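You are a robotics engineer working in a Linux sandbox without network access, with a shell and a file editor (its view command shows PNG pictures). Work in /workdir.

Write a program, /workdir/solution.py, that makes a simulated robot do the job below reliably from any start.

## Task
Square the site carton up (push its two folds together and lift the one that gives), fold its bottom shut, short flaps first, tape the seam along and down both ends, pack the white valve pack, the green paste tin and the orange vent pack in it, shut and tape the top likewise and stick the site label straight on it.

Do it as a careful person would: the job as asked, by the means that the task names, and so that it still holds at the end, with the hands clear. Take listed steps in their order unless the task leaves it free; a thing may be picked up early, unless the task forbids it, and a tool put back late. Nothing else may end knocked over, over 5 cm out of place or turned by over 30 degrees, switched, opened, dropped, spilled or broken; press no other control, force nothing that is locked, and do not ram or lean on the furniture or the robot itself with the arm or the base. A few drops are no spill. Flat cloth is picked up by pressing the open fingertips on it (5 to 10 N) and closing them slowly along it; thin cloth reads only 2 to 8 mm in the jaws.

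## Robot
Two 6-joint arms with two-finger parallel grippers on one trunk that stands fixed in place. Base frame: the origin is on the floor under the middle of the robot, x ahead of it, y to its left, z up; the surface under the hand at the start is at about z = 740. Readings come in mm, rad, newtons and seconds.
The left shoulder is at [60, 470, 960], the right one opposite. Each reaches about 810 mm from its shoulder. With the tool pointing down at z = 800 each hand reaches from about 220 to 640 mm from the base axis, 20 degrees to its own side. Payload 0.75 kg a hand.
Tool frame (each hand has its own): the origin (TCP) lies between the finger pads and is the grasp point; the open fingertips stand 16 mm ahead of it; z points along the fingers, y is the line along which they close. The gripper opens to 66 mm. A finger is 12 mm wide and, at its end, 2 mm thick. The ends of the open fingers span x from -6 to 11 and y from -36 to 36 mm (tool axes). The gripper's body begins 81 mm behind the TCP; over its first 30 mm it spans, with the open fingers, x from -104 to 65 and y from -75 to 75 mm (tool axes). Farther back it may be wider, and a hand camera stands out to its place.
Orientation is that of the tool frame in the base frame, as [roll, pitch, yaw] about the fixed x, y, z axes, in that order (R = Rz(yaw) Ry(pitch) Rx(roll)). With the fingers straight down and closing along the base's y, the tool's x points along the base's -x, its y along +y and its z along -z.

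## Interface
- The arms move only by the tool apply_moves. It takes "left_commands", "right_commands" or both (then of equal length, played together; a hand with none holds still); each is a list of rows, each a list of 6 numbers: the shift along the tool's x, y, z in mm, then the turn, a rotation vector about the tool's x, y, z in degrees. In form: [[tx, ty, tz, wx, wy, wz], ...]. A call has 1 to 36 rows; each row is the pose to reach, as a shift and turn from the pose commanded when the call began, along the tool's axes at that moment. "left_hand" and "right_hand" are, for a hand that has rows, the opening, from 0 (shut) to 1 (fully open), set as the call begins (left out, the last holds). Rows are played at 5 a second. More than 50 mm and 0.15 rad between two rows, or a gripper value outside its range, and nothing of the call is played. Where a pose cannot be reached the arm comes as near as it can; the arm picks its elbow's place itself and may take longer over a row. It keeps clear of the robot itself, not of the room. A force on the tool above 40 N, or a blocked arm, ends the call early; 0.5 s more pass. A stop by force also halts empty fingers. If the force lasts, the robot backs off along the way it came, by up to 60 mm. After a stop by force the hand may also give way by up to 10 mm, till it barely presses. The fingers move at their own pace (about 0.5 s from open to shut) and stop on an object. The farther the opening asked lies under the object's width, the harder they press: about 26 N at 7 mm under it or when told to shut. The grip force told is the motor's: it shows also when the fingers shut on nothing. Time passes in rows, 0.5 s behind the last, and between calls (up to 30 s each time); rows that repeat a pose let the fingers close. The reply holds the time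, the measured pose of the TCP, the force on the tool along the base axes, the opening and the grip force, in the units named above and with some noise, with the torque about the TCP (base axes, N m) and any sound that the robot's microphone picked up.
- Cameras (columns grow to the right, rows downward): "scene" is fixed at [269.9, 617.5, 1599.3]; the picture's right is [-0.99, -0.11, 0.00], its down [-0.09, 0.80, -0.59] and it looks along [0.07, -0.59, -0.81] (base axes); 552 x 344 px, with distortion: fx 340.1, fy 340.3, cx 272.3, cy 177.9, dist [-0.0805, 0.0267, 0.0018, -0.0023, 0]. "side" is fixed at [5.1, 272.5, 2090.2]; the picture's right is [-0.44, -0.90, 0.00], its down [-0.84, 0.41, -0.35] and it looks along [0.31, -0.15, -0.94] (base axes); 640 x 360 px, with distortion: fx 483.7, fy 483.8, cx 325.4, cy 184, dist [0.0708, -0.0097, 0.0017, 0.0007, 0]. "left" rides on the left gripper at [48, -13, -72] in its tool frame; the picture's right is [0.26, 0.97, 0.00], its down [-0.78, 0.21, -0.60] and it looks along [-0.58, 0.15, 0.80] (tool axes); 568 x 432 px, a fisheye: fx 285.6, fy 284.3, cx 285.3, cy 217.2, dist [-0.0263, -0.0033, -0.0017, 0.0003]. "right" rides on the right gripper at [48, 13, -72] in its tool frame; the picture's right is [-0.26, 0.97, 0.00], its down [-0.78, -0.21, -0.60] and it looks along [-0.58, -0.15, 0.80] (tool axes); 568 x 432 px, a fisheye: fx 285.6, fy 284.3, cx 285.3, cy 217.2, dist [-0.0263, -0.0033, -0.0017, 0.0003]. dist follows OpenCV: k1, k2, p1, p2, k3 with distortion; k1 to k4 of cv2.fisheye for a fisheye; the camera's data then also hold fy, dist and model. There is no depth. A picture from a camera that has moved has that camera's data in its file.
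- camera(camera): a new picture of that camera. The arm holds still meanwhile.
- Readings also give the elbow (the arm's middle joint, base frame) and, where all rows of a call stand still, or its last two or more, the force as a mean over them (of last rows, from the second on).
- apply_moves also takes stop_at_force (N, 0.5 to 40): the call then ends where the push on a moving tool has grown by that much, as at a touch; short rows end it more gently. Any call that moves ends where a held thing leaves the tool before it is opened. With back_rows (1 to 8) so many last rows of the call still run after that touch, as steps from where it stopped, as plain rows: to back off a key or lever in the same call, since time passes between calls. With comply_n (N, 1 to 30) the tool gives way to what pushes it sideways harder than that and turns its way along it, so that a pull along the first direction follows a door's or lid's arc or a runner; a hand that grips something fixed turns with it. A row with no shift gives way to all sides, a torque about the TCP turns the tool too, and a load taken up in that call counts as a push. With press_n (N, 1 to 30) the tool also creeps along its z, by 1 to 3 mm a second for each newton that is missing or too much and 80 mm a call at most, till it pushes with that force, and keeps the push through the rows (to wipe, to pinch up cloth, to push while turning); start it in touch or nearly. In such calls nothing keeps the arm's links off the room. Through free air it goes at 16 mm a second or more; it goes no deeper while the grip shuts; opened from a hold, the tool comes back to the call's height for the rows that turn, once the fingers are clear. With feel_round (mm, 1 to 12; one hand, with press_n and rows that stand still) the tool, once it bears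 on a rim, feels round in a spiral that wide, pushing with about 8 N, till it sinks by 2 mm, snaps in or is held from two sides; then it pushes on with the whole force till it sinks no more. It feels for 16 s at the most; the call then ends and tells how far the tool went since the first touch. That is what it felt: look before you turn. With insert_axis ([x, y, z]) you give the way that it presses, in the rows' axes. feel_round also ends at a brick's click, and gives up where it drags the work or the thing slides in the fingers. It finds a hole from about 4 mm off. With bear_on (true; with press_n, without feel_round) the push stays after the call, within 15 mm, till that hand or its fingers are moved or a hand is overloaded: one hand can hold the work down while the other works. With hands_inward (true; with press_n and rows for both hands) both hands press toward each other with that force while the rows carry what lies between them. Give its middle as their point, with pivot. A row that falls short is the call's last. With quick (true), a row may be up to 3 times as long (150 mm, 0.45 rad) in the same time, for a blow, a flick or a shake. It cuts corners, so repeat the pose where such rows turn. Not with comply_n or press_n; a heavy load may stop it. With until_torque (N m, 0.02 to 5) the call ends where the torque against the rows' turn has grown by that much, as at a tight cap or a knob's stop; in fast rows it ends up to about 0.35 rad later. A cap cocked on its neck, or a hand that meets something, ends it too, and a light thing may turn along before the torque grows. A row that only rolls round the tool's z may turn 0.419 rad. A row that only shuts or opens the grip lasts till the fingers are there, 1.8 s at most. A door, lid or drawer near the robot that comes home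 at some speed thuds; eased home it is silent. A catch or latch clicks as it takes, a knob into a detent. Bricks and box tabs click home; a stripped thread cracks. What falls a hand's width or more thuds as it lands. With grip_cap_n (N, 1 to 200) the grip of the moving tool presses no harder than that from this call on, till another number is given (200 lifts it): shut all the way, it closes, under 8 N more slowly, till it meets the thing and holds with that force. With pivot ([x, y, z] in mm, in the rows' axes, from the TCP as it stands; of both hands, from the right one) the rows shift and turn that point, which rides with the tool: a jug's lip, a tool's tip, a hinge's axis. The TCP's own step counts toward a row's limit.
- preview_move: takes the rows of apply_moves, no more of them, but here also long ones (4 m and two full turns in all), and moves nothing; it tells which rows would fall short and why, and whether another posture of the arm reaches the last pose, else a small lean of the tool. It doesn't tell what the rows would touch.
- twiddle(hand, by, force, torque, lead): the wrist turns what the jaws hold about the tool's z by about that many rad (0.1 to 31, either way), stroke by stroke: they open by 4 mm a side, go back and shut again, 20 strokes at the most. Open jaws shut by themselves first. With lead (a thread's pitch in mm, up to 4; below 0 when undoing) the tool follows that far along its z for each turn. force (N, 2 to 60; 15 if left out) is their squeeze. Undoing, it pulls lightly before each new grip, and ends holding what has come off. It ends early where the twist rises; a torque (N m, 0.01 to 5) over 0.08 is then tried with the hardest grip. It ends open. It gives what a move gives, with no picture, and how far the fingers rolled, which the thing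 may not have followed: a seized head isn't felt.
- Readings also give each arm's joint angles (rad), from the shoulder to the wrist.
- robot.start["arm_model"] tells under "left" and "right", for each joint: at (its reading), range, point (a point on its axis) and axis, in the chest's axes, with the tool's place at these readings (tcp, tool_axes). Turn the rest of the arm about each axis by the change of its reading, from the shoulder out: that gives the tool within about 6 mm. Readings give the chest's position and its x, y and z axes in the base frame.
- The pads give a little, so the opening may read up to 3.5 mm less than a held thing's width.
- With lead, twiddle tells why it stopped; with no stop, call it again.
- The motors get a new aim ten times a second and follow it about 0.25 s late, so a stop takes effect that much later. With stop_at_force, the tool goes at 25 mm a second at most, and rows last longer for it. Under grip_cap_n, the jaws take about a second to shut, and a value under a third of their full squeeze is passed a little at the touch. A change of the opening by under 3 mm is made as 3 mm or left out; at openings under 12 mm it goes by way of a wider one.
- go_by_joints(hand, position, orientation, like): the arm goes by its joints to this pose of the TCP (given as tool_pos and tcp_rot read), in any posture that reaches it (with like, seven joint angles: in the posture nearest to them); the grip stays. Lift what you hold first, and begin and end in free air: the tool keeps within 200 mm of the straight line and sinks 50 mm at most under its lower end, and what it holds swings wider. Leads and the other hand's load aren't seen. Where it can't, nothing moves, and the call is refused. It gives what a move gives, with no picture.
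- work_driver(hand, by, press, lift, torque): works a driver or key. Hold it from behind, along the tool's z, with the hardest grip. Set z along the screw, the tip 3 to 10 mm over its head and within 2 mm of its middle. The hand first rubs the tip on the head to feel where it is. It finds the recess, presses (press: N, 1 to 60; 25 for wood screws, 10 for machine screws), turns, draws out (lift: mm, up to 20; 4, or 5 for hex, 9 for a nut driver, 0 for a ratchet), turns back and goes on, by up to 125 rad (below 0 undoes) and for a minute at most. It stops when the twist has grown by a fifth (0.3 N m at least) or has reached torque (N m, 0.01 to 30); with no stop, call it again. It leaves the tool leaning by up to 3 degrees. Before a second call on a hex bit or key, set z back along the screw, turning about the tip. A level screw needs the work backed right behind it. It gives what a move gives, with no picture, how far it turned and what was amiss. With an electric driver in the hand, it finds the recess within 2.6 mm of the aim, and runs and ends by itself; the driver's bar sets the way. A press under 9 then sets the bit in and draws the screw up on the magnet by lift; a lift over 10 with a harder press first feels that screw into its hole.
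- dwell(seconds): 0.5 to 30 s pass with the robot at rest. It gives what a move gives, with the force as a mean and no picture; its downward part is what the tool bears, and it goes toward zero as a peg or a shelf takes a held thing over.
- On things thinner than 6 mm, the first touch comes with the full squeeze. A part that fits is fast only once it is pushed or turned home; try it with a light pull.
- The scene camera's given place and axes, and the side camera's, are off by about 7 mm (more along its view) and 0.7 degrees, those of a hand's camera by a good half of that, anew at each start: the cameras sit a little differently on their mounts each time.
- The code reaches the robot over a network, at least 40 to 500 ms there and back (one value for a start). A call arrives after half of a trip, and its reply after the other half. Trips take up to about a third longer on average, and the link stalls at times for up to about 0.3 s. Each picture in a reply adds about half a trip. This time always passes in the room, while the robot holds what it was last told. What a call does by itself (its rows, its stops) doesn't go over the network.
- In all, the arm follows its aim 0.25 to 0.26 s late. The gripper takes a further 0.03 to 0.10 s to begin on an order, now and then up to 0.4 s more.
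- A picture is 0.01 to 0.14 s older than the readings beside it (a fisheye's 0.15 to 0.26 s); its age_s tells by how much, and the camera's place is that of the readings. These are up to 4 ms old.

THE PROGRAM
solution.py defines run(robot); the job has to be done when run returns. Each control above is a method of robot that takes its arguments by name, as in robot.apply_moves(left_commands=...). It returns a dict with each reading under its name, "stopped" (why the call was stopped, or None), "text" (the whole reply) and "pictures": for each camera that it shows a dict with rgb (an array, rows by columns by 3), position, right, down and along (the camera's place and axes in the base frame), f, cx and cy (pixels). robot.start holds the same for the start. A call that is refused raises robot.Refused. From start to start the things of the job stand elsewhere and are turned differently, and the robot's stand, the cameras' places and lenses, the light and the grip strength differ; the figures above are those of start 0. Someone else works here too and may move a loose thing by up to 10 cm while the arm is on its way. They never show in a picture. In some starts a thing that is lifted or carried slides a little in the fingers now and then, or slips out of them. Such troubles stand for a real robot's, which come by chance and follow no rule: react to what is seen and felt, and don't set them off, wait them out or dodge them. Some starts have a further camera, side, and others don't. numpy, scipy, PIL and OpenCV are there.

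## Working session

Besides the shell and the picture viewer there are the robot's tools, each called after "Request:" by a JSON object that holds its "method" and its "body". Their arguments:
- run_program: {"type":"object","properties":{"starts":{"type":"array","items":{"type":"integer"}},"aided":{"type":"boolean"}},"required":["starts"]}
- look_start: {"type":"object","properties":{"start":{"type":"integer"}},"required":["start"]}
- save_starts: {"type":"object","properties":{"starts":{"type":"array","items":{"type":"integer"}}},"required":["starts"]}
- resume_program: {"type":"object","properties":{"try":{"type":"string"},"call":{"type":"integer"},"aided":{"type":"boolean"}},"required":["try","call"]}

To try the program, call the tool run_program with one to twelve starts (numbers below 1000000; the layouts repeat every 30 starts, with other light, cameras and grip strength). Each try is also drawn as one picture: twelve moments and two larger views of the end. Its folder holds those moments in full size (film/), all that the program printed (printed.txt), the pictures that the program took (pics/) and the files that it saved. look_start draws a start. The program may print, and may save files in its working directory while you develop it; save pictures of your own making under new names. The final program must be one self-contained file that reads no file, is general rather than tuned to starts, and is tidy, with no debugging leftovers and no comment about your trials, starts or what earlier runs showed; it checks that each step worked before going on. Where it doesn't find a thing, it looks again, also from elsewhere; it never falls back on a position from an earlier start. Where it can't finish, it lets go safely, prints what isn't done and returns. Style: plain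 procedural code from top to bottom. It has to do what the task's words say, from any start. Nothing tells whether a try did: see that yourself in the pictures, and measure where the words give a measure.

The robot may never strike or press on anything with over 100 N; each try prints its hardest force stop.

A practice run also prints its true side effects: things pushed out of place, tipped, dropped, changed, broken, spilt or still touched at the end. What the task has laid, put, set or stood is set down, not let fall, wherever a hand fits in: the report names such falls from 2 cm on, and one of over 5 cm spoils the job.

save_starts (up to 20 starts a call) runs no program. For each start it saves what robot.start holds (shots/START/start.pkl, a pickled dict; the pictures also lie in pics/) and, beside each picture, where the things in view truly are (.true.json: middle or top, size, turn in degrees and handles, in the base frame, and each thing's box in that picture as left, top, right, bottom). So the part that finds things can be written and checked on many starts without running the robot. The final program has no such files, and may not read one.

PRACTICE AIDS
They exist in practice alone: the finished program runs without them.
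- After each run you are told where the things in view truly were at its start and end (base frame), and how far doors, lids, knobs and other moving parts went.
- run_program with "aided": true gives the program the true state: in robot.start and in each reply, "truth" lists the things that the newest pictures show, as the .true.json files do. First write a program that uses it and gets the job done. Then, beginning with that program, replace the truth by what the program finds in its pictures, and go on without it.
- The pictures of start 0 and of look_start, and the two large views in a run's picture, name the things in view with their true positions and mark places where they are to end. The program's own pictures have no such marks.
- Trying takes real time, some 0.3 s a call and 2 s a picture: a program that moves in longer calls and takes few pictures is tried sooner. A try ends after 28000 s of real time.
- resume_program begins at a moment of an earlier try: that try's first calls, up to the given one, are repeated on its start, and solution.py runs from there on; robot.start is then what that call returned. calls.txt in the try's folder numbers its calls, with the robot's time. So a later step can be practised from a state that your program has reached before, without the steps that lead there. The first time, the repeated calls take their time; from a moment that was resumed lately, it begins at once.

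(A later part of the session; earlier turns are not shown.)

```bash
cd /workdir && cat src/b_room.py src/c_carton.py src/d_sight.py src/e_things.py
```

```text
# ---------------------------------------------------------------- keeping clear

def lattice(xs, ys, zs, radius):
    return np.array([[x, y, z, radius] for x in xs for y in ys for z in zs], float)


FINGER = np.vstack([lattice(np.array([-1, 0, 1]) * wide + (z + 64) / 24, [r, thick - r], [z], r)
                    for z, wide, thick, r in ((14, 4, 2, 1), (4, 6, 6, 2), (-8, 9, 10, 3), (-20, 11, 14, 4),
                                              (-34, 14, 21, 5), (-48, 18, 26, 6), (-64, 18, 26, 6))])
HAND = np.vstack([lattice([-11, 11], np.linspace(-64, 64, 9), [-86], 11),
                  lattice([30, 52], [-22, 0, 22], [-80], 14),
                  lattice([-46, -65, -84, -103], [-11, 11], [-107, -125], 11),
                  lattice([0], [0], np.linspace(-125, -205, 5), 38)])


def grip_balls(width):
    """The gripper as balls (x, y, z, radius) in the tool frame."""
    finger = FINGER + [0, width / 2, 0, 0]
    return np.vstack([finger, finger * [1, -1, 1, 1], HAND])


def moved(T, balls):
    return np.column_stack([at(T, balls[:, :3]), balls[:, 3]])


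def arm_balls(hand, q, width=None, laden=True):
    upper, fore, _, T = links(hand, q)
    held = [moved(T, S["held"][hand])] if laden and S["held"][hand] is not None else []
    return np.vstack([moved(T, grip_balls(opening(hand) if width is None else width)),
                      moved(fore, lattice([0], [0], np.linspace(0, 280, 8), 38)),
                      moved(upper, lattice([0], [0], [180, 240, 290], 45))] + held)


def block(T, size, centre=(0, 0, 0)):
    return inv(T @ pose(centre)), np.asarray(size, float) / 2


def room(skip=()):
    return [b for name, blocks in S["room"].items() if name not in skip for b in blocks]


def distance(balls, blocks):
    """The least distance between some balls and some blocks."""
    if not blocks:
        return 999.0
    back, half = np.array([b[0] for b in blocks]), np.array([b[1] for b in blocks])
    d = np.abs(balls[:, :3] @ back[:, :3, :3].transpose(0, 2, 1) + back[:, None, :3, 3]) - half[:, None]
    return (np.linalg.norm(np.maximum(d, 0), axis=2) + np.minimum(d.max(2), 0) - balls[:, 3]).min()


def apart(a, b):
    a, b = a[a[:, 3] > 4.5], b[b[:, 3] > 4.5]
    d2 = (a[:, :3] ** 2).sum(1)[:, None] + (b[:, :3] ** 2).sum(1) - 2 * a[:, :3] @ b[:, :3].T
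    return (np.sqrt(np.maximum(d2, 0)) - a[:, 3:] - b[:, 3]).min()


def other(hand):
    return "left" if hand == "right" else "right"


def ease(q):
    """Degrees to the nearest joint limit or stretched joint, where the wrist's counts as well."""
    return leeway(q) if q is None else min(leeway(q), np.degrees(q[4]) - 8)


def margin(hand, poses, skip=(), width=None, beside=None, extra=()):
    """How well an arm can take a run of poses: the least of its clearance (mm) and three times its ease.

    It is to keep clear of the room, of some extra blocks and of the balls beside it."""
    path = [inverse(hand, T) for T in poses]
    least = 3 * min(ease(q) for q in path)
    if least < 0:
        return least - 50
    if len(path) > 1 and np.abs(np.diff(path, axis=0)).max() > 1.7:
        return -50.0
    blocks = room(skip) + list(extra)
    for q in path:
        balls = arm_balls(hand, q, width)
        least = min(least, distance(balls, blocks), 999 if beside is None else apart(balls, beside))
    return least


def choose(rate, options, enough=20.0):
    """The first option that is rated well enough, or else the best one; with its rating."""
    best = (-9999.0, None)
    for option in options:
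        best = max(best, (rate(*option), option), key=lambda b: b[0])
        if best[0] >= enough:
            break
    return best


def route(hand, goal, skip=(), keep=25.0):
    """Corners of a way in joint angles that keeps clear of the room and the other arm."""
    start, blocks, partner = S["aim"][hand], room(skip), arm_balls(other(hand), S["aim"][other(hand)])

    def free(q):
        balls = arm_balls(hand, q)
        return min(distance(balls, blocks), apart(balls, partner) - 10)

    ends = [(q, free(q) - 2) for q in (start, goal)]

    def passable(a, b):
        count = int(np.abs(b - a) @ [600, 600, 500, 250, 300, 150] / 25) + 2
        way = np.linspace(a, b, count)
        for q in way[np.argsort(np.arange(count) * 0.618 % 1)]:
            if free(q) < min(keep, *(there + 40 * np.abs(q - end).max() for end, there in ends)):
                return False
        return True

    if passable(start, goal):
        return [start, goal]
    chance = np.random.default_rng(0)
    trees = [[[start]], [[goal]]]
    for k in range(900):
        mine, theirs = trees[k % 2], trees[1 - k % 2]
        way = mine[chance.integers(len(mine))]
        lift = np.array([0, -0.5, -0.2, 0, 0, 0]) * chance.random()
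        q = way[-1] + (theirs[0][0] - way[-1]) * chance.random() * 0.5 + lift + chance.normal(0, 0.08 + k / 2500, 6)
        if ease(q) < 2 or not passable(way[-1], q):
            continue
        mine.append(way + [q])
        for rest in sorted(theirs, key=lambda w: np.abs(w[-1] - q).sum())[:2]:
            if passable(q, rest[-1]):
                corners = mine[-1] + rest[::-1] if k % 2 == 0 else rest + mine[-1][::-1]
                short = [0]
                while short[-1] < len(corners) - 1:
                    i = short[-1]
                    short.append(next(j for j in range(len(corners) - 1, i, -1)
                                      if j == i + 1 or passable(corners[i], corners[j])))
                return [corners[i] for i in short]
    raise Trouble(f"no clear way was found for the {hand} arm")


def travel(hand, goal, skip=(), speed=200, **options):
    """Take an arm through free air to a tool pose or to joint angles."""
    goal, idle = solved(hand, [goal])[0] if goal.shape == (4, 4) else goal, other(hand)
    if apart(arm_balls(hand, goal), arm_balls(idle, S["aim"][idle])) < 45 and opening(idle) > 60 and not S["push"][idle].any():
        travel(idle, PARKED)
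    corners = route(hand, goal, skip)
    for q in corners[1:]:
        swing({hand: q}, speed, **options)


def backed(T, by):
    return T @ pose([0, 0, -by])


def furnish(edge):
    """The fixed things: the bench from its front edge on, and the robot's own stand."""
    S["room"]["bench"] = [block(pose([edge + 400, 0, BENCH - 100]), [800, 2400, 200])]
    S["room"]["stand"] = [block(pose([-10, 0, 735]), [400, 1300, 200])]


# ---------------------------------------------------------------- the carton's shape

LENGTH, WIDTH, HEIGHT, BOARD, FLAP = 227.0, 157.0, 105.5, 3.5, 76.0
STILTS = 51.0 + FLAP  # height of the carton's middle when it stands on straight flaps
FAR, BACK, NEAR, FRONT = range(4)  # its sides, along +x, +y, -x and -y; FAR and NEAR are the short ones
OPEN, SHUT = (0, 0, 0, 0), (90, 90, 90, 90)


def carton(K, upper=OPEN, lower=OPEN, shear=0.0):
    """K is its middle, with x along its length and z toward the upper flaps; flaps count degrees inward."""
    return dict(K=K, upper=np.array(upper, float), lower=np.array(lower, float), shear=shear)


def lying(B, angle, upper=OPEN, lower=OPEN):
    """The carton on its front wall, whose middle is at B, with the short walls raised by an angle."""
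    return carton(B @ pose([75 * cosd(angle), 0, BOARD + 75 * sind(angle)], turn(90 * X)), upper, lower, angle - 90)


def hinge(box, side, end=1):
    """Frame of a flap's crease: x along it, y inward, z along the straight flap."""
    across = rot_z(np.radians(box["shear"])) @ Y
    if side in (FAR, NEAR):
        out, middle, rise = (1 - side) * np.cross(across, Z), (1 - side) * 110 * X, 47.0
    else:
        out, middle, rise = (2 - side) * Y, (2 - side) * 75 * across, 51.0
    return box["K"] @ pose(middle + out * BOARD / 2 + end * rise * Z, np.column_stack([np.cross(-out, end * Z), -out, end * Z]))


def flap(box, side, angle, end=1):
    """Frame of a flap that is folded inward by an angle."""
    return hinge(box, side, end) @ pose(np.zeros(3), rot_x(-np.radians(angle)))


def carton_parts(box, without=()):
    parts = []
    for side in range(4):
        span, rise = (150, 47) if side in (FAR, NEAR) else (220, 51)
        parts.append(part(hinge(box, side), [span + 2, BOARD, 2 * rise + 2], "card", [0, 0, -rise]))
        parts += [part(flap(box, side, box[name][side], end), [span - 4, BOARD, FLAP], "card", [0, 0, FLAP / 2])
                  for end, name in ((1, "upper"), (-1, "lower")) if end < 0 or side not in without]
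    return parts


def outline(parts, spacing=30.0):
    """Balls along the edges of some flat parts."""
    balls = []
    for T, _, half, _ in parts:
        steps = [np.linspace(-h, h, int(2 * h / spacing) + 2) if h > 5 else [0.0] for h in half]
        points = lattice(*steps, 2.0)
        balls.append(moved(T, points[(np.abs(points[:, :3]) > half - 1e-6).any(1)]))
    return np.vstack(balls)


# ---------------------------------------------------------------- fitting shapes to pictures

# Ranges of warmth, redness and lightness, each against the bench's own colour.
COLOURS = {"card": ([0.12, -0.25, -1.7], [1.2, 0.13, 0.6]), "tape": ([0.42, -0.4, -1.5], [1.5, -0.02, 0.8]),
           "orange": ([0.4, -0.12, -1.5], [1.6, 0.4, 0.6]), "green": ([-0.45, -1.5, -1.5], [0.2, -0.25, 0.8]),
           "blue": ([-1.5, -0.3, -1.5], [-0.3, 0.3, 0.6]), "white": ([-0.3, -0.1, 0.2], [-0.03, 0.15, 2.0]),
           "pale": ([-1.2, -0.15, -0.55], [-0.06, 0.2, 2.0]), "slate": ([-0.35, -0.1, -1.8], [-0.07, 0.15, -0.15]),
           "dark": ([-0.4, -0.25, -4.0], [0.3, 0.25, -0.7])}


def tones(view):
    if "tones" not in view:
        logs = np.log((view["rgb"].astype(np.float32) + 4) / (S["white"][view["name"]] + 4))
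        view["tones"] = (logs @ np.array([[0.64, 0.77, 0], [0.13, -1.41, 1], [-0.77, 0.64, 0]])).astype(np.float32)
    return view["tones"]


def likeness(shades, colour):
    low, high = COLOURS[colour]
    return np.clip(np.minimum(shades - low, high - shades) / [0.08, 0.08, 0.2] + 0.5, 0, 1).prod(-1)


def balance(views):
    """Take each camera's colour of the bench as its neutral."""
    points = grid([360, -600, BENCH], 12 * X, 12 * Y, 25, 78)
    for name in {view["name"] for view in views}:
        seen = np.vstack([shades[inside] for view in views if view["name"] == name
                          for shades, inside in [sampled(view, points)]]).astype(np.float32)
        seen = seen[(seen.min(1) > 60) & (seen.max(1) < 1.45 * seen.min(1))]
        S["white"][name] = np.median(seen, 0)


def uncovered(view):
    """The pixels that show neither of the arms."""
    if "clear" not in view:
        clear = np.ones(view["rgb"].shape[:2], np.uint8)
        balls = view["arms"]
        near = at(inv(view["place"]), balls[:, :3])
        far = np.linalg.norm(near, axis=1)
        shown = (near[:, 2] > 0.3 * far) & (far > 1.3 * balls[:, 3] + 12)
        sizes = view["f"] * (balls[:, 3] + 3.5) / (far if view["model"] == "fisheye" else near[:, 2] + 1e-6) + 2
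        for (u, v), size in zip(project(view, balls[shown, :3]), sizes[shown]):
            cv2.circle(clear, (int(u), int(v)), int(size), 0, -1)
        if view["name"] in SIDE:
            clear = cv2.morphologyEx(clear, cv2.MORPH_OPEN, np.ones((25, 25)))
        view["clear"] = clear
    return view["clear"]


def part(T, size, colour, centre=(0, 0, 0), corners=4):
    """A box, or with more corners a cylinder about z: its frame, its outline, its half size and its colour."""
    a = (np.arange(corners) + 0.5) * 360 / corners
    ring = np.column_stack([cosd(a), sind(a)]) * (np.sqrt(2) if corners == 4 else 1.01)
    return T @ pose(centre), ring * np.array(size[:2]) / 2, np.array(size, float) / 2, colour


def as_blocks(parts):
    return [(inv(T), half) for T, _, half, _ in parts]


def first_hits(eye, points, blocks):
    """For each block and point: at what share of the way from the eye to the point its ray meets the block."""
    back, half = np.array([b[0] for b in blocks]), np.array([b[1] for b in blocks])[:, None]
    start = (back[:, :3, :3] @ eye + back[:, :3, 3])[:, None]
    way = (points - eye) @ back[:, :3, :3].transpose(0, 2, 1) + 1e-9
    a, b = (-half - start) / way, (half - start) / way
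    enter, leave = np.minimum(a, b).max(2), np.maximum(a, b).min(2)
    return np.where((enter < leave) & (enter > 0), enter, np.inf)


def rim_points(parts, eye, spacing):
    """Points along the parts' rims as the eye sees them: part numbers, places and directions in each part."""
    out = []
    for k, (T, ring, half, _) in enumerate(parts):
        e = at(inv(T), eye)
        along = np.roll(ring, -1, 0) - ring
        facing = along[:, 1] * (e[0] - ring[:, 0]) > along[:, 0] * (e[1] - ring[:, 1])
        rims = [(np.r_[ring[i], z], np.r_[along[i], 0]) for z in (-half[2], half[2])
                for i in np.flatnonzero(facing != ((e[2] - z) * z > 0))]
        rims += [(np.r_[ring[i], -half[2]], 2 * half[2] * Z) for i in np.flatnonzero(facing != np.roll(facing, 1))]
        for start, way in rims:
            count = round(np.linalg.norm(way) / spacing + 0.2)
            out += [(k, *(start + way * (i + 0.5) / count), *way) for i in range(count)]
    out = np.array(out).reshape(-1, 7)
    return out[:, 0].astype(int), out[:, 1:4], out[:, 4:]


def carried(parts, index, local):
    frames = np.array([p[0] for p in parts])[index]
    return np.einsum("nij,nj->ni", frames[:, :3, :3], local) + frames[:, :3, 3]


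def rim_profiles(parts, view, others, reach, spacing):
    """How much like a rim the picture looks at each step across the visible rims of some parts."""
    eye = view["place"][:3, 3]
    index, local, along = rim_points(parts, eye, spacing)
    points = carried(parts, index, local)
    outward = np.cross(carried(parts, index, local + along) - points, points - eye)
    outward /= np.linalg.norm(outward, axis=1)[:, None] + 1e-9
    outward *= np.sign((outward * (points - carried(parts, index, 0 * local))).sum(1))[:, None]
    hits = first_hits(eye, points + 3 * outward, as_blocks(parts) + others)
    hits[index, np.arange(len(index))] = np.inf
    pixels = project(view, points)
    keep = (hits.min(0) > 1.004) & in_picture(view, pixels, reach + 3) & (points[:, 2] > BENCH - 3)
    if not keep.any():
        return None
    index, local, pixels, hits = index[keep], local[keep], pixels[keep], hits[:len(parts), keep]
    run = project(view, carried(parts, index, local + 0.01 * along[keep])) - pixels
    run /= np.linalg.norm(run, axis=1)[:, None] + 1e-9
    normal = run[:, ::-1] * [1, -1]
    normal *= np.sign((normal * (project(view, (points + outward)[keep]) - pixels)).sum(1))[:, None]
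    line = pixels[:, None] + np.arange(-reach - 2.5, reach + 3)[None, :, None] * normal[:, None]
    shades = sum(cv2.remap(tones(view), *(line + side * run[:, None]).astype(np.float32).transpose(2, 0, 1),
                           cv2.INTER_LINEAR) for side in (-1.5, -0.5, 0.5, 1.5)) / 4
    clear = cv2.remap(uncovered(view), *line.astype(np.float32).transpose(2, 0, 1), cv2.INTER_NEAREST)
    colours = np.array([p[3] for p in parts])
    like = np.zeros(clear.shape)
    for colour in set(colours[index]):
        like[colours[index] == colour] = likeness(shades[colours[index] == colour], colour)
    step = np.linalg.norm((shades[:, 3:-2] - shades[:, 2:-3] + 0.5 * (shades[:, 4:-1] - shades[:, 1:-4])) * [2, 2, 1], axis=2)
    inner, outer = (like[:, :-5] + like[:, 1:-4]) / 2, (like[:, 4:-1] + like[:, 5:]) / 2
    free = ~(np.isfinite(hits) & (colours[:, None] == colours[index])).any(0)
    gate = np.where(free[:, None], 0.15 + 0.15 * inner + 0.7 * np.maximum(inner - outer, 0), 0.5 * inner)
    seen = (clear[:, :-5] & clear[:, 5:]) > 0
    shown = seen[:, reach]
    return dict(index=index[shown], local=local[shown], pixels=pixels[shown], normal=normal[shown], free=free[shown],
                step=step[shown], score=(gate * step / (step + 0.15) * seen)[shown])


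def fit(shape, guess, spread, views, skip=(), doubt=15.0, spacing=12.0):
    """Adjust the numbers of a shape till its rims lie on those in the pictures.

    Returns the numbers, the share of the outline that was found, and how far each number may be off."""
    guess, spread = np.array(guess, float), np.array(spread, float)
    numbers, others, found, sure = guess.copy(), room(("bench", "stand", *skip)), 0.0, np.diag(spread ** -2.0)
    for span in [d for d in (doubt, doubt, doubt / 2, doubt / 4) if d > 4] + [3.0, 3.0]:
        parts, rows = shape(numbers), []
        nudged = [shape(numbers + d) for d in np.eye(len(numbers)) * 0.05]
        for view in views:
            scale = view["f"] / np.linalg.norm(parts[0][0][:3, 3] - view["place"][:3, 3])
            reach = int(np.clip(span * scale, 3, 30))
            rim = rim_profiles(parts, view, others, reach, spacing)
            if not rim or not len(rim["index"]):
                continue
            n, step = np.arange(len(rim["index"])), rim["step"]
            peak = (step >= np.roll(step, 1, 1)) & (step >= np.roll(step, -1, 1))
            peak[:, [0, -1]] = False
            score = rim["score"] * peak * np.exp(-0.5 * np.linspace(-1, 1, 2 * reach + 1) ** 2)
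            best = np.clip(score.argmax(1), 1, 2 * reach - 1)
            a, b, c = (step[n, best + i] for i in (-1, 0, 1))
            miss = best - reach + np.clip(0.5 * (a - c) / (a - 2 * b + c - 1e-9), -0.5, 0.5)
            slope = [((project(view, carried(p, rim["index"], rim["local"])) - rim["pixels"]) * rim["normal"]).sum(1) * 20
                     for p in nudged]
            noise = np.hypot(0.6, 0.8 * scale)
            rows.append(np.column_stack([miss / noise, score[n, best], rim["free"], np.full(len(n), reach / noise / 3),
                                         np.array(slope).T / noise]))
        if not rows:
            return numbers, 0.0, spread
        rows = np.vstack(rows)
        miss, strength, free, wide, slope = *rows[:, :4].T, rows[:, 4:]
        change = np.zeros(len(numbers))
        for tighten in (3, 2, 1, 1, 1):
            weight = 0.3 * strength / (1 + ((miss - slope @ change) / (tighten * wide)) ** 2) ** 2
            sure = slope.T @ (slope * weight[:, None]) + np.diag(spread ** -2.0)
            change = np.linalg.solve(sure, slope.T @ (miss * weight) + (guess - numbers) / spread ** 2)
        numbers = numbers + change
        found = (free * (strength > 0.25) * (np.abs(miss - slope @ change) < 2)).sum() / (free.sum() + 3)
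    return numbers, found, np.sqrt(np.diag(np.linalg.inv(sure)))


# ---------------------------------------------------------------- finding the things

# Each thing's parts (size, colour, middle, corners), in a frame that lies on the bench under it.
THINGS = {
    "flat carton": [((372, 254, 9), "card", (0, 0, 4.5), 4)],
    "feeder": [((114, 76, 1), "white", (0, 0, 75.2), 4), ((110, 120, 74), "slate", (32, 0, 37), 4)],
    "tape gun": [((133, 21, 30), "blue", (-87, -18, 29), 4), ((74, 74, 1), "blue", (34, 8, 53.5), 20),
                 ((110, 110, 48), "tape", (34, 8, 29), 24), ((25, 25, 50), "dark", (141, -50, 29), 12)],
    "leaflet": [((50, 420, 1), "white", (25, 0, 0), 4)],
    "valve pack": [((95, 48, 38), "pale", (0, 0, 19), 4)],
    "paste tin": [((53, 53, 36), "green", (0, 0, 18), 16)],
    "vent pack": [((60, 42, 32), "orange", (0, 0, 16), 4), ((60, 13, 0.4), "pale", (0, 0, 32.2), 4)],
}
GOODS = ("valve pack", "paste tin", "vent pack")


def shape(name, T):
    if name == "leaflet":
        return [part(T @ spun(-61.3 * Y), (309, 420, 1), "white", (154.5, 0, 0))]
    return [part(T, *piece) for piece in THINGS[name]]


def stains(views, points, colour):
    """How much of a colour the pictures show at an array of points, and where any of them sees it."""
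    total = weight = np.zeros(points.shape[:2])
    for view in views:
        both, inside = sampled(view, points, np.dstack([tones(view), uncovered(view)]))
        way = points - view["place"][:3, 3]
        share = inside * (both[..., 3] > 0.9) * (view["f"] * way[..., 2] / (way ** 2).sum(2)) ** 2
        total, weight = total + share * likeness(both[..., :3], colour), weight + share
    return (total / (weight + 1e-9)).astype(np.float32), weight > 0


def spot(pieces, views, middle, span, yaws, allowed=None):
    """The likeliest places (x, y, yaw) for a thing, by the colours of its parts' tops."""
    corner, count = np.asarray(middle[:2]) - span, (np.full(2, 2) * span / 4).astype(int)
    rim = int(max(np.hypot(*size[:2]) / 2 + np.hypot(*centre[:2]) for size, _, centre, _ in pieces) / 4) + 5
    scores = np.zeros((len(yaws), count[1], count[0]))
    for size, colour, centre, corners in pieces:
        top = BENCH + centre[2] + size[2] / 2
        found = stains(views, grid([*(corner - 4 * rim), top], 4 * X, 4 * Y, *(count + 2 * rim)), colour)[0]
        for score, yaw in zip(scores, yaws):
            T, ring, _, _ = part(placed(0, 0, yaw), size, colour, centre, corners)
            inside = np.zeros((2 * rim + 1, 2 * rim + 1), np.float32)
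            cv2.fillConvexPoly(inside, (4 * at(T, np.c_[ring, 0 * ring[:, 0]])[:, :2] + 16 * rim).astype(np.int32), 1, shift=4)
            around = cv2.dilate(inside, np.ones((9, 9))) - inside
            score += cv2.matchTemplate(found, inside / inside.sum() - around / around.sum(), cv2.TM_CCORR)
    points = grid([*corner, BENCH], 4 * X, 4 * Y, *count)
    if allowed:
        scores *= allowed(points)
    best = []
    for _ in range(3):
        k, row, column = np.unravel_index(scores.argmax(), scores.shape)
        best.append((scores.max() / len(pieces), [*points[row, column, :2], yaws[k]]))
        scores *= np.linalg.norm(points - points[row, column], axis=2) > 30
    return best


def note(name, T):
    """Remember where a thing is, also as something to keep clear of."""
    S["at"][name] = T
    S["room"][name] = as_blocks(shape(name, T))
    if name == "tape gun":
        S["room"][name].append(block(T, [90, 56, 58], [108, -34, 29]))


def find(name, views, near=None, within=150):
    """Look for a thing in some pictures, near a place or all over the bench. True if it was found."""
    def allowed(points):
        free = points[..., 0] > S["edge"] - 10
        for other_name, T in S["at"].items():
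            if other_name != name and other_name in THINGS and other_name != "leaflet":
                for size, _, centre, _ in THINGS[other_name]:
                    free &= (np.abs(at(inv(T), points) - centre)[..., :2] > np.array(size[:2]) / 2).any(2)
        return free & (points[..., 1] < S["left edge"])

    middle, span = ((570, -100), np.array([380, 700])) if near is None else (near[:3, 3], np.full(2, within))
    yaws = {"paste tin": [0], "flat carton": range(-180, 0, 4), "leaflet": range(-40, 41, 4), "feeder": range(-72, 73, 6),
            "tape gun": range(-180, 180, 6)}.get(name, range(-90, 90, 10))
    tries = []
    for score, guess in spot(THINGS[name], views, middle, span, list(yaws), allowed):
        close = [view for view in views if in_picture(view, project(view, [*guess[:2], BENCH + 30]), -60)]
        close.sort(key=lambda view: np.linalg.norm(view["place"][:3, 3] - [*guess[:2], BENCH]))
        numbers, share, _ = fit(lambda p: shape(name, placed(*p)), guess, [20, 20, 0.01 if name == "paste tin" else 10],
                                close[:6], [name], 30 if name == "leaflet" else 14)
        tries.append((score + share, score, share, numbers))
    _, score, share, numbers = max(tries, key=lambda t: t[0])
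    S["quality"] = (score, share, sorted(t[0] for t in tries)[-2])
    if score < 0.15 or share < 0.25:
        return False
    note(name, placed(*numbers))
    return True


def bench_edge(views, corner, outward, along, steps, length):
    """How far outward from a corner of the searched strip the bench ends: where it gets darker and colder."""
    points = grid([*corner, BENCH], 3 * outward, 8 * along, steps, length // 8)
    drops = []
    for view in views:
        both, inside = sampled(view, points, np.dstack([tones(view), uncovered(view)]))
        level, shown = both[..., :3] @ [3, 0, 1], inside & (both[..., 3] > 0.9) & (likeness(both[..., :3], "card") < 0.5)
        drops.append(np.ma.masked_array(np.clip(level[:, :-3] - level[:, 3:], -0.4, 0.4), ~(shown[:, :-3] & shown[:, 3:])))
    drops = np.ma.concatenate(drops)
    return 3 * (np.argmax(drops.sum(0).filled(0) / (drops.count(0) + 40)) + 1.5)


def take_stock():
    """Survey the bench and find its edges and all things on it."""
    for _ in range(2):
        views = survey()
        balance(views)
        S["edge"] = 420 - bench_edge(views, (420, -550), -X, Y, 85, 900)
        S["left edge"] = 280 + bench_edge(views, (S["edge"] + 20, 280), Y, X, 130, 400)
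        furnish(S["edge"])
        missing = [name for name in THINGS if not find(name, views)]
        if not missing:
            return
    raise Trouble("not found on the bench: " + ", ".join(missing))
```

```bash
cd /workdir && cat src/f_poses.py src/g_plans.py
```

```text
# ---------------------------------------------------------------- the hands' poses at the carton

def stop_finger(B, lean, sense, back=0.0):
    """The shut left fingers on the bench against the left fold of the flat carton."""
    return B @ tip_at([-112 - back, 0, 1.5 + 5 * sind(lean)], turn(-lean * X) @ axes([sind(33), 0, cosd(147)], x=-sense * Y))


def fold_fork(B, angle, lean, back=0.0, low=2.0):
    """The right fingers, 24 mm apart, astride the right fold; the lower tip lies low mm under the top at first."""
    tilt = min(25 + angle / 2, 50, 90 - angle / 2)
    depth = min(24 * sind(tilt), low + angle / 2)
    under = max(depth - BOARD - BOARD * cosd(angle), 0) / np.tan(np.radians(max(angle, 90 - tilt)))
    lower = np.array([110 + (150 * cosd(angle) + BOARD * sind(angle) - under) + back, 0, 7 + 150 * sind(angle) - depth])
    rotation = turn(-tilt * -Y) @ turn(-lean * X) @ axes(-Z, x=-Y)
    return B @ tip_at(lower + 12 * np.array([-cosd(tilt), 0, sind(tilt)]), rotation)


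def deep_pinch(box, side, along, lean, sense, short=0.0, pitch=0.0):
    """The fingers astride an upper flap and down to the wall under it, or short of that by some mm."""
    rotation = turn(pitch * X) @ axes([-sense * sind(lean), 0, -cosd(lean)], y=sense * Y)
    tip = [along + short * sense * sind(lean), 0, FLAP - 87 + 0.4 * abs(lean - 10) + short]
    return hinge(box, side) @ tip_at(tip, rotation)


def finger_on(box, side, angle, tilt, width, reach=52.0):
    """The right hand with its outer fingertip on the outside of a flap, and its body leaning inward by a tilt."""
    lean, sense, along = {NEAR: (-13, -1, -30), FAR: (13, 1, 30), FRONT: (0, 1, 10)}[side]
    rotation = turn(-tilt * X) @ axes([sind(lean), 0, -cosd(lean)], y=sense * Y)
    point = turn(-angle * X) @ [along, -BOARD / 2, reach]
    return hinge(box, side) @ tip_at(point + rotation[:, 1] * sense * width / 2, rotation)


def end_pinch(box, angle, slope, sense):
    """The left hand on the near end of the back flap."""
    return flap(box, BACK, angle) @ tip_at([78, 0, 55], axes([-cosd(slope), 0, -sind(slope)], y=sense * Y))


def wedge(box, height):
    """The open right fingers between the tips of the short flaps."""
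    return box["K"] @ tip_at([0, 5, 47 + height], axes([0, sind(2), -cosd(2)], x=-Y))


def on_top(K, x, y, heading, tilt, camera_up, height=0.0):
    """Fingertips side by side on the shut carton's top; the tool points along a heading, tilted from upright."""
    way = np.array([cosd(heading), sind(heading), 0])
    return K @ tip_at([x, y, HEIGHT / 2 + 5 * sind(tilt) + height], axes(way * sind(tilt) - Z * cosd(tilt), x=camera_up * way))


GUN_GRIP = pose([-58, -18, 23], axes([1, 0, -1], x=X + Z))  # the tool in the gun's frame
ROLLER = np.array([141.0, -50, 29])
GUN_BALLS = np.vstack([lattice(np.linspace(-142, -30, 7), [-18], [29], 12), lattice([141], [-50], [15, 29, 43], 12.5),
                       lattice([100, 120], [-30], [13, 29, 45], 12),
                       [[34 + 40 * cosd(a), 8 + 40 * sind(a), z, 15] for a in range(0, 360, 30) for z in (19, 39)]])


def gun_on(K, x, z, pitch):
    """The gun's frame with its roller's axle at x and z in the plane of the seam, nose down by a pitch."""
    rotation = turn(pitch * Y) @ turn(90 * X)
    return K @ pose(np.array([x, 0, z]) - rotation @ ROLLER, rotation)


def on_edge(K, end, tilt, sense, skew, width=44.0):
    """Open fingers astride an upright edge, the far front one (end 1) or the near back one (-1)."""
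    inward = end * np.array([-cosd(45 + skew), sind(45 + skew), 0])
    middle = end * np.array([LENGTH - width * sind(45 + skew), width * cosd(45 + skew) - WIDTH, 0]) / 2
    return K @ tip_at(middle - 20 * Z - inward * (5 + 4 * abs(sind(tilt))),
                      axes(inward * cosd(tilt) - Z * sind(tilt), y=sense * np.cross(Z, inward)))


def label_grip(skew):
    """The left tool in the label's frame, pinching its near end."""
    return tip_at([-42, 0, 0], axes([cosd(22), 0, -sind(22)], y=-Z) @ turn(skew * Y))


def size_of(name):
    return THINGS[name][0][0]


def good_grip(name, heading, lean, packing=False):
    """The tool in a good's frame, with the fingertips 15 mm down its sides; for packing, toward its far end."""
    along = lean / 4 + packing * {"valve pack": 17, "paste tin": -3, "vent pack": 3}[name]
    return spun(heading * Z) @ tip_at([along, 0, size_of(name)[2] - 15], axes([sind(lean), 0, -cosd(lean)], x=-X))


def headings(name):
    return range(0, 360, 30) if name == "paste tin" else (0, 180)


def stowing(K, name, middle=0.0):
    """The packing hand's ways into the carton and out again: it enters in the middle and leans toward an end."""
    end, grip = {"valve pack": -1, "paste tin": 1, "vent pack": 0}[name], good_grip(name, 0, 25, True)

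    def hand(x, y, rise, tilt):
        foot = [x + (99 + size_of(name)[2] / 2) * sind(tilt), y - grip[0, 3],
                8 - HEIGHT / 2 + rise + size_of(name)[1] / 2 * abs(sind(tilt))]
        return K @ pose(foot, turn(-tilt * Y) @ turn(90 * Z)) @ grip

    inward = [hand(middle, 18, 185, 0), hand(middle, 20, 110, 0), hand(middle, 30, 48, 0),
              hand(16 * end, 30, 30, 22 * end), hand(16 * end, 30, 5, 22 * end)]
    return inward, [hand(16 * end, 30, 35, 22 * end), hand(middle, 30, 60, 0), hand(middle, 30, 185, 0)]


def laying(K, x, height, skew):
    """The left hand with the label's near end at x over the carton's top."""
    return K @ pose([x + 42, 32, HEIGHT / 2 + height]) @ label_grip(skew)


# ---------------------------------------------------------------- planning

CARTON = ("carton", "flat carton")
MOVABLE = CARTON + GOODS


def clearance(box, skip=CARTON):
    """How far a carton would be from the other things."""
    return distance(outline(carton_parts(box)), room(("bench", "stand", *skip)))


def posture(hand, T, width):
    q = inverse(hand, T)
    return None if q is None else arm_balls(hand, q, width)


def plan_stop(B, skip=CARTON):
    return choose(lambda *o: margin(L, [stop_finger(B, *o, 14), stop_finger(B, *o)], ("bench", *skip), 0) + 5,
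                  product((0, 15, 30, 42), (1, -1)))


def plan_fork(B, skip=CARTON):
    return choose(lambda lean: margin(R, [fold_fork(B, 0, lean, 12)] + [fold_fork(B, a, lean) for a in (20, 45, 90, 135)],
                                      ("bench", *skip), 24) + 5, product((0, 15, 30)))


def raising(box, K):
    """The carton's poses from lying to standing at K."""
    return [shifted(between(box["K"], K, t), rise * Z)
            for t, rise in ((0, 25), (0.25, 60), (0.5, 55), (0.75, 40), (1, 15), (1, 0))]


def onto_flap(box, side, *grip):
    """The right hand's way onto an upper flap, leaning a little while the fingers have room for that."""
    pitch = -1 if side == BACK and box["K"][2, 2] > 0.5 else 1
    return [deep_pinch(box, side, *grip, short, pitch * lean) for short, lean in ((108, 20), (68, 16), (38, 7), (0, 0))]


def raising_way(box, K, nearer, *grip):
    """The right hand's ways onto the lying carton, with it to K or nearer than that, and off it."""
    K = shifted(K, nearer * np.array([-0.4, -0.9, 0]))
    entry = onto_flap(box, BACK, *grip)
    return entry, [W @ inv(box["K"]) @ entry[-1] for W in raising(box, K)], onto_flap(carton(K), BACK, *grip)[-2::-1]


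def plan_raising(box, K, skip=CARTON):
    return choose(lambda *o: margin(R, sum(raising_way(box, K, *o), []), skip, 36),
                  product((0, 30, 60), (0, 30, -30), (10, 0, 20), (1,)))


def plan_pinch(box, skip=CARTON):
    return choose(lambda *o: margin(L, [backed(end_pinch(box, 0, *o), 55)] + [end_pinch(box, a, *o) for a in (0, 66)], skip, 30),
                  product((20, 12, 28), (-1, 1)))


def plan_near_hold(K, skip=CARTON):
    return choose(lambda *o: margin(L, [on_top(K, -70, 0, 0, *o)], skip, 36), product((45, 55, 65), (1, -1)))


def stroke(pitch):
    """The roller's way along the seam, from the far wall to the near one: x, z and the gun's pitch."""
    x, z = LENGTH / 2 + 12.5, HEIGHT / 2 + 12.5
    return [(x + 15, -12, pitch), (x, z - 14, pitch), (x - 12.5, z, pitch - 7), (13, z, 62), (-66, z, 50), (-106, z, 32),
            (-x, z - 17, 30), (-x - 25, -12, 28)]


def plan_stroke(K, skip=CARTON):
    def rate(pitch):
        guns = [gun_on(K, *step) for step in stroke(pitch)]
        return min(margin(R, [G @ GUN_GRIP for G in guns], (*skip, "tape gun"), 22),
                   distance(np.vstack([moved(G, GUN_BALLS) for G in guns]), room((*skip, "tape gun"))))

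    return choose(rate, product((92, 84, 76)))


def plan_side_hold(K, skip=CARTON):
    guns = [gun_on(K, *step) for step in stroke(92)[3:]]
    passing = np.vstack([moved(G, GUN_BALLS) for G in guns] + [moved(G @ GUN_GRIP, grip_balls(22)) for G in guns])
    return choose(lambda x, *o: margin(L, [on_top(K, x, 55, *o)], skip, 20, passing) + 5,
                  product((0, -25), (-70, -55, -45), (55, 65), (1, -1)))


def rate_work(K, skip=CARTON):
    """How well the carton's upper end can be folded and taped at a place; the rating stops at the first bad step."""
    box = carton(K)
    steps = (lambda: margin(R, [finger_on(box, side, angle, tilt, 4) for side in (FAR, NEAR)
                                for angle, tilt in ((0, 0), (53, 53), (135, 0))] + [wedge(box, 90)], skip, 34),
             lambda: clearance(carton(K, lower=OPEN if K[2, 3] > BENCH + HEIGHT else SHUT), skip) - 15,
             lambda: plan_pinch(box, skip)[0], lambda: plan_near_hold(K, skip)[0],
             lambda: plan_stroke(K, skip)[0], lambda: plan_side_hold(K, skip)[0])
    return worst(steps)


def worst(steps):
    least = 999.0
    for step in steps:
        least = min(least, step())
        if least < 0:
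            break
    return least


def work_places(height):
    """Places for the standing carton, the handiest first."""
    x = max(395, S["edge"] + 125)
    places = product(np.arange(max(365, S["edge"] + 95), 480, 15), range(-230, -100, 15), (-36, -30, -42))
    return [(placed(*p, BENCH + height),)
            for p in sorted(places, key=lambda p: np.hypot(1.5 * (p[0] - x), p[1] + 160) + 3 * abs(p[2] + 35))]


def front_wall(F):
    return F @ pose(-75 * X)


def flat_balls(F):
    return outline(shape("flat carton", F))


def rate_flat(F, K, skip=CARTON):
    """How well the flat carton can be squared at a place and stood up at K."""
    B = front_wall(F)
    return worst((lambda: 15 + at(F, lattice([-186, 186], [-51], [0], 0)[:, :3])[:, 0].min() - S["edge"],
                  lambda: distance(flat_balls(F), room(("bench", "stand", *skip))), lambda: clearance(lying(B, 135), skip),
                  lambda: plan_stop(B, skip)[0], lambda: plan_fork(B, skip)[0],
                  lambda: min(clearance(carton(W), skip) for W in raising(lying(B, 90), K)[1:4]),
                  lambda: plan_raising(lying(B, 90), K, skip)[0]))


def clear_slide(F, G, skip):
    things = room(("bench", "stand", *skip))
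    keep = min(12.0, distance(flat_balls(F), things) - 2)
    return distance(np.vstack([flat_balls(between(F, G, t)) for t in (0.2, 0.4, 0.6, 0.8, 1)]), things) >= keep


def slides(F, nearest=385):
    """Places to slide the flat carton to, the nearest first."""
    shifts = sorted(product(range(-210, 211, 15), repeat=2), key=lambda d: np.hypot(*d))
    return [(shifted(F, [*d, 0]),) for d in shifts if nearest < F[0, 3] + d[0] < 540 and -330 < F[1, 3] + d[1] < -40]


def plan_flat(F, K, skip):
    """A place to square the flat carton at without turning it."""
    return choose(lambda G: rate_flat(G, K, skip) if clear_slide(F, G, skip) else -99.0, slides(F), 17)


def on_flat(F, hand, along, tilt, heading):
    """Open fingertips on the flat carton; the tool points along a heading, tilted from upright."""
    way = np.array([cosd(heading), sind(heading), 0])
    return tip_at(at(F, [along, 0, 9 + 5 * sind(tilt)]), axes(way * sind(tilt) - Z * cosd(tilt), x=-way))


def plan_press(hand, places, alongs):
    """Poses for a hand that stays on one spot of the flat carton through some places."""
    def way(along, tilt):
        heading = np.degrees(np.arctan2(*(at(places[-1], along * X) - SHOULDER[hand][:3, 3])[1::-1]))
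        return [on_flat(F, hand, along, tilt, heading) for F in places]

    rating, option = choose(lambda *o: margin(hand, way(*o), ("bench", *CARTON), 66),
                            ((along, tilt) for tilt in (0, 15, 30) for along in alongs), 12)
    return rating, way(*option)


def turning(F, by):
    return [turned(F, F[:3, 3], by * t * Z) for t in np.linspace(0, 1, 5)]


def plan_turn(F, by, skip):
    """A place where both hands can turn the flat carton."""
    def rate(G):
        return worst((lambda: distance(np.vstack([flat_balls(W) for W in turning(G, by)]), room(("bench", "stand", *skip))),
                      lambda: 99 if clear_slide(F, G, skip) else -99,
                      lambda: plan_press(L, turning(G, by), (-120, -150))[0], lambda: plan_press(R, turning(G, by), (100,))[0]))

    return choose(rate, slides(F, S["edge"] + 70), 12)


DIAGONAL = unit([LENGTH, -WIDTH, 0])


def flipping(K, spin, x, y):
    """The carton's poses as it is lifted, rolled over about its diagonal above (x, y) and set down there."""
    high = placed(np.clip(x, 390, 425), y, yaw_of(K) + spin, 985)
    rolls = [turned(high, at(high, -20 * Z), a * high[:3, :3] @ DIAGONAL) for a in (0, 45, 90, 135, 180)]
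    down = pose([x, y, BENCH + HEIGHT / 2], rolls[-1][:3, :3])
    return [K, shifted(K, 40 * Z)] + rolls + [shifted(down, 45 * Z), down]


def plan_edge(hand, poses, skip=CARTON):
    """A hand's way onto an edge of the carton, round with it and off it."""
    def way(tilt, sense, skew):
        held = [on_edge(K, SIDE[hand], tilt * share, sense, skew)
                for K, share in zip(poses, (1, 1, 0.7, 0.35, 0, -0.35, -0.7, -1, -1))]
        return [backed(held[0], 50)] + held + [backed(held[-1], 50)]

    rating, option = choose(lambda *o: margin(hand, way(*o), skip, 44), product((35, 25), (-1, 1), (0, -12, 12)))
    return rating, way(*option)


def upright(K):
    """The same carton's frame with z up and x pointing away from the robot's left."""
    K = K @ spun(180 * X) if K[2, 2] < 0 else K
    return K @ spun(180 * Z) if abs(wrap(yaw_of(K) + 45)) > 90 else K


def plan_flip(K, skip=CARTON):
    def rate(*option):
        poses = flipping(K, *option)
        return worst((lambda: min(clearance(carton(W, SHUT), skip) for W in poses[1:]) - 5,
                      lambda: plan_edge(R, poses, skip)[0], lambda: plan_edge(L, poses, skip)[0],
                      lambda: plan_shift(carton(upright(poses[-1])), placed(*K[:2, 3], -36, BENCH + HEIGHT / 2), skip)[0]))

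    options = product((-10, 0, -20, 10), max(400, S["edge"] + 95) + np.array([0, -15, 15]), (-130, -100, -160, -190))
    return choose(rate, sorted(options, key=lambda o: abs(o[0] + 10) + abs(o[2] + 130) / 3))


def plan_shift(box, K, skip=CARTON):
    """The right hand's ways onto a long flap, with the standing carton to K, and off it."""
    def way(side, *grip):
        entry = onto_flap(box, side, *grip)
        carry = [shifted(between(box["K"], K, t), rise * Z) for t, rise in ((0, 6), (0.33, 6), (0.67, 6), (1, 6), (1, 0))]
        return entry, [W @ inv(box["K"]) @ entry[-1] for W in carry], onto_flap(dict(box, K=K), side, *grip)[-2::-1]

    rating, option = choose(lambda *o: margin(R, sum(way(*o), []), skip, 36), product((FRONT, BACK), (0,), (10, 0), (1, -1)))
    return rating, way(*option)


def peeling(skew):
    """The left hand's way to the label on the feeder and off with it."""
    return [S["at"]["feeder"] @ pose(d) @ label_grip(skew) for d in ([-40, 0, 75], [0, 0, 75], [-40, 0, 81], [-45, 0, 165])]


def plan_label(K, skip=CARTON):
    shut = as_blocks(carton_parts(carton(K, SHUT, SHUT)))
    return choose(lambda skew: min(margin(L, peeling(skew), (*skip, "feeder"), 24, extra=shut),
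                                   margin(L, [laying(K, *step, skew) for step in ((-28, 60), (-44, 6), (-100, 30))], skip, 7)),
                  product((0, 14, -14, 28, -28)))


def rate_packing(K, skip=CARTON):
    """How well the carton can be packed, shut and labelled at a place."""
    return worst((lambda: plan_label(K, skip)[0], lambda: min(margin(R, stowing(K, name)[0], skip, 50) for name in GOODS),
                  lambda: rate_work(K, skip)))
```

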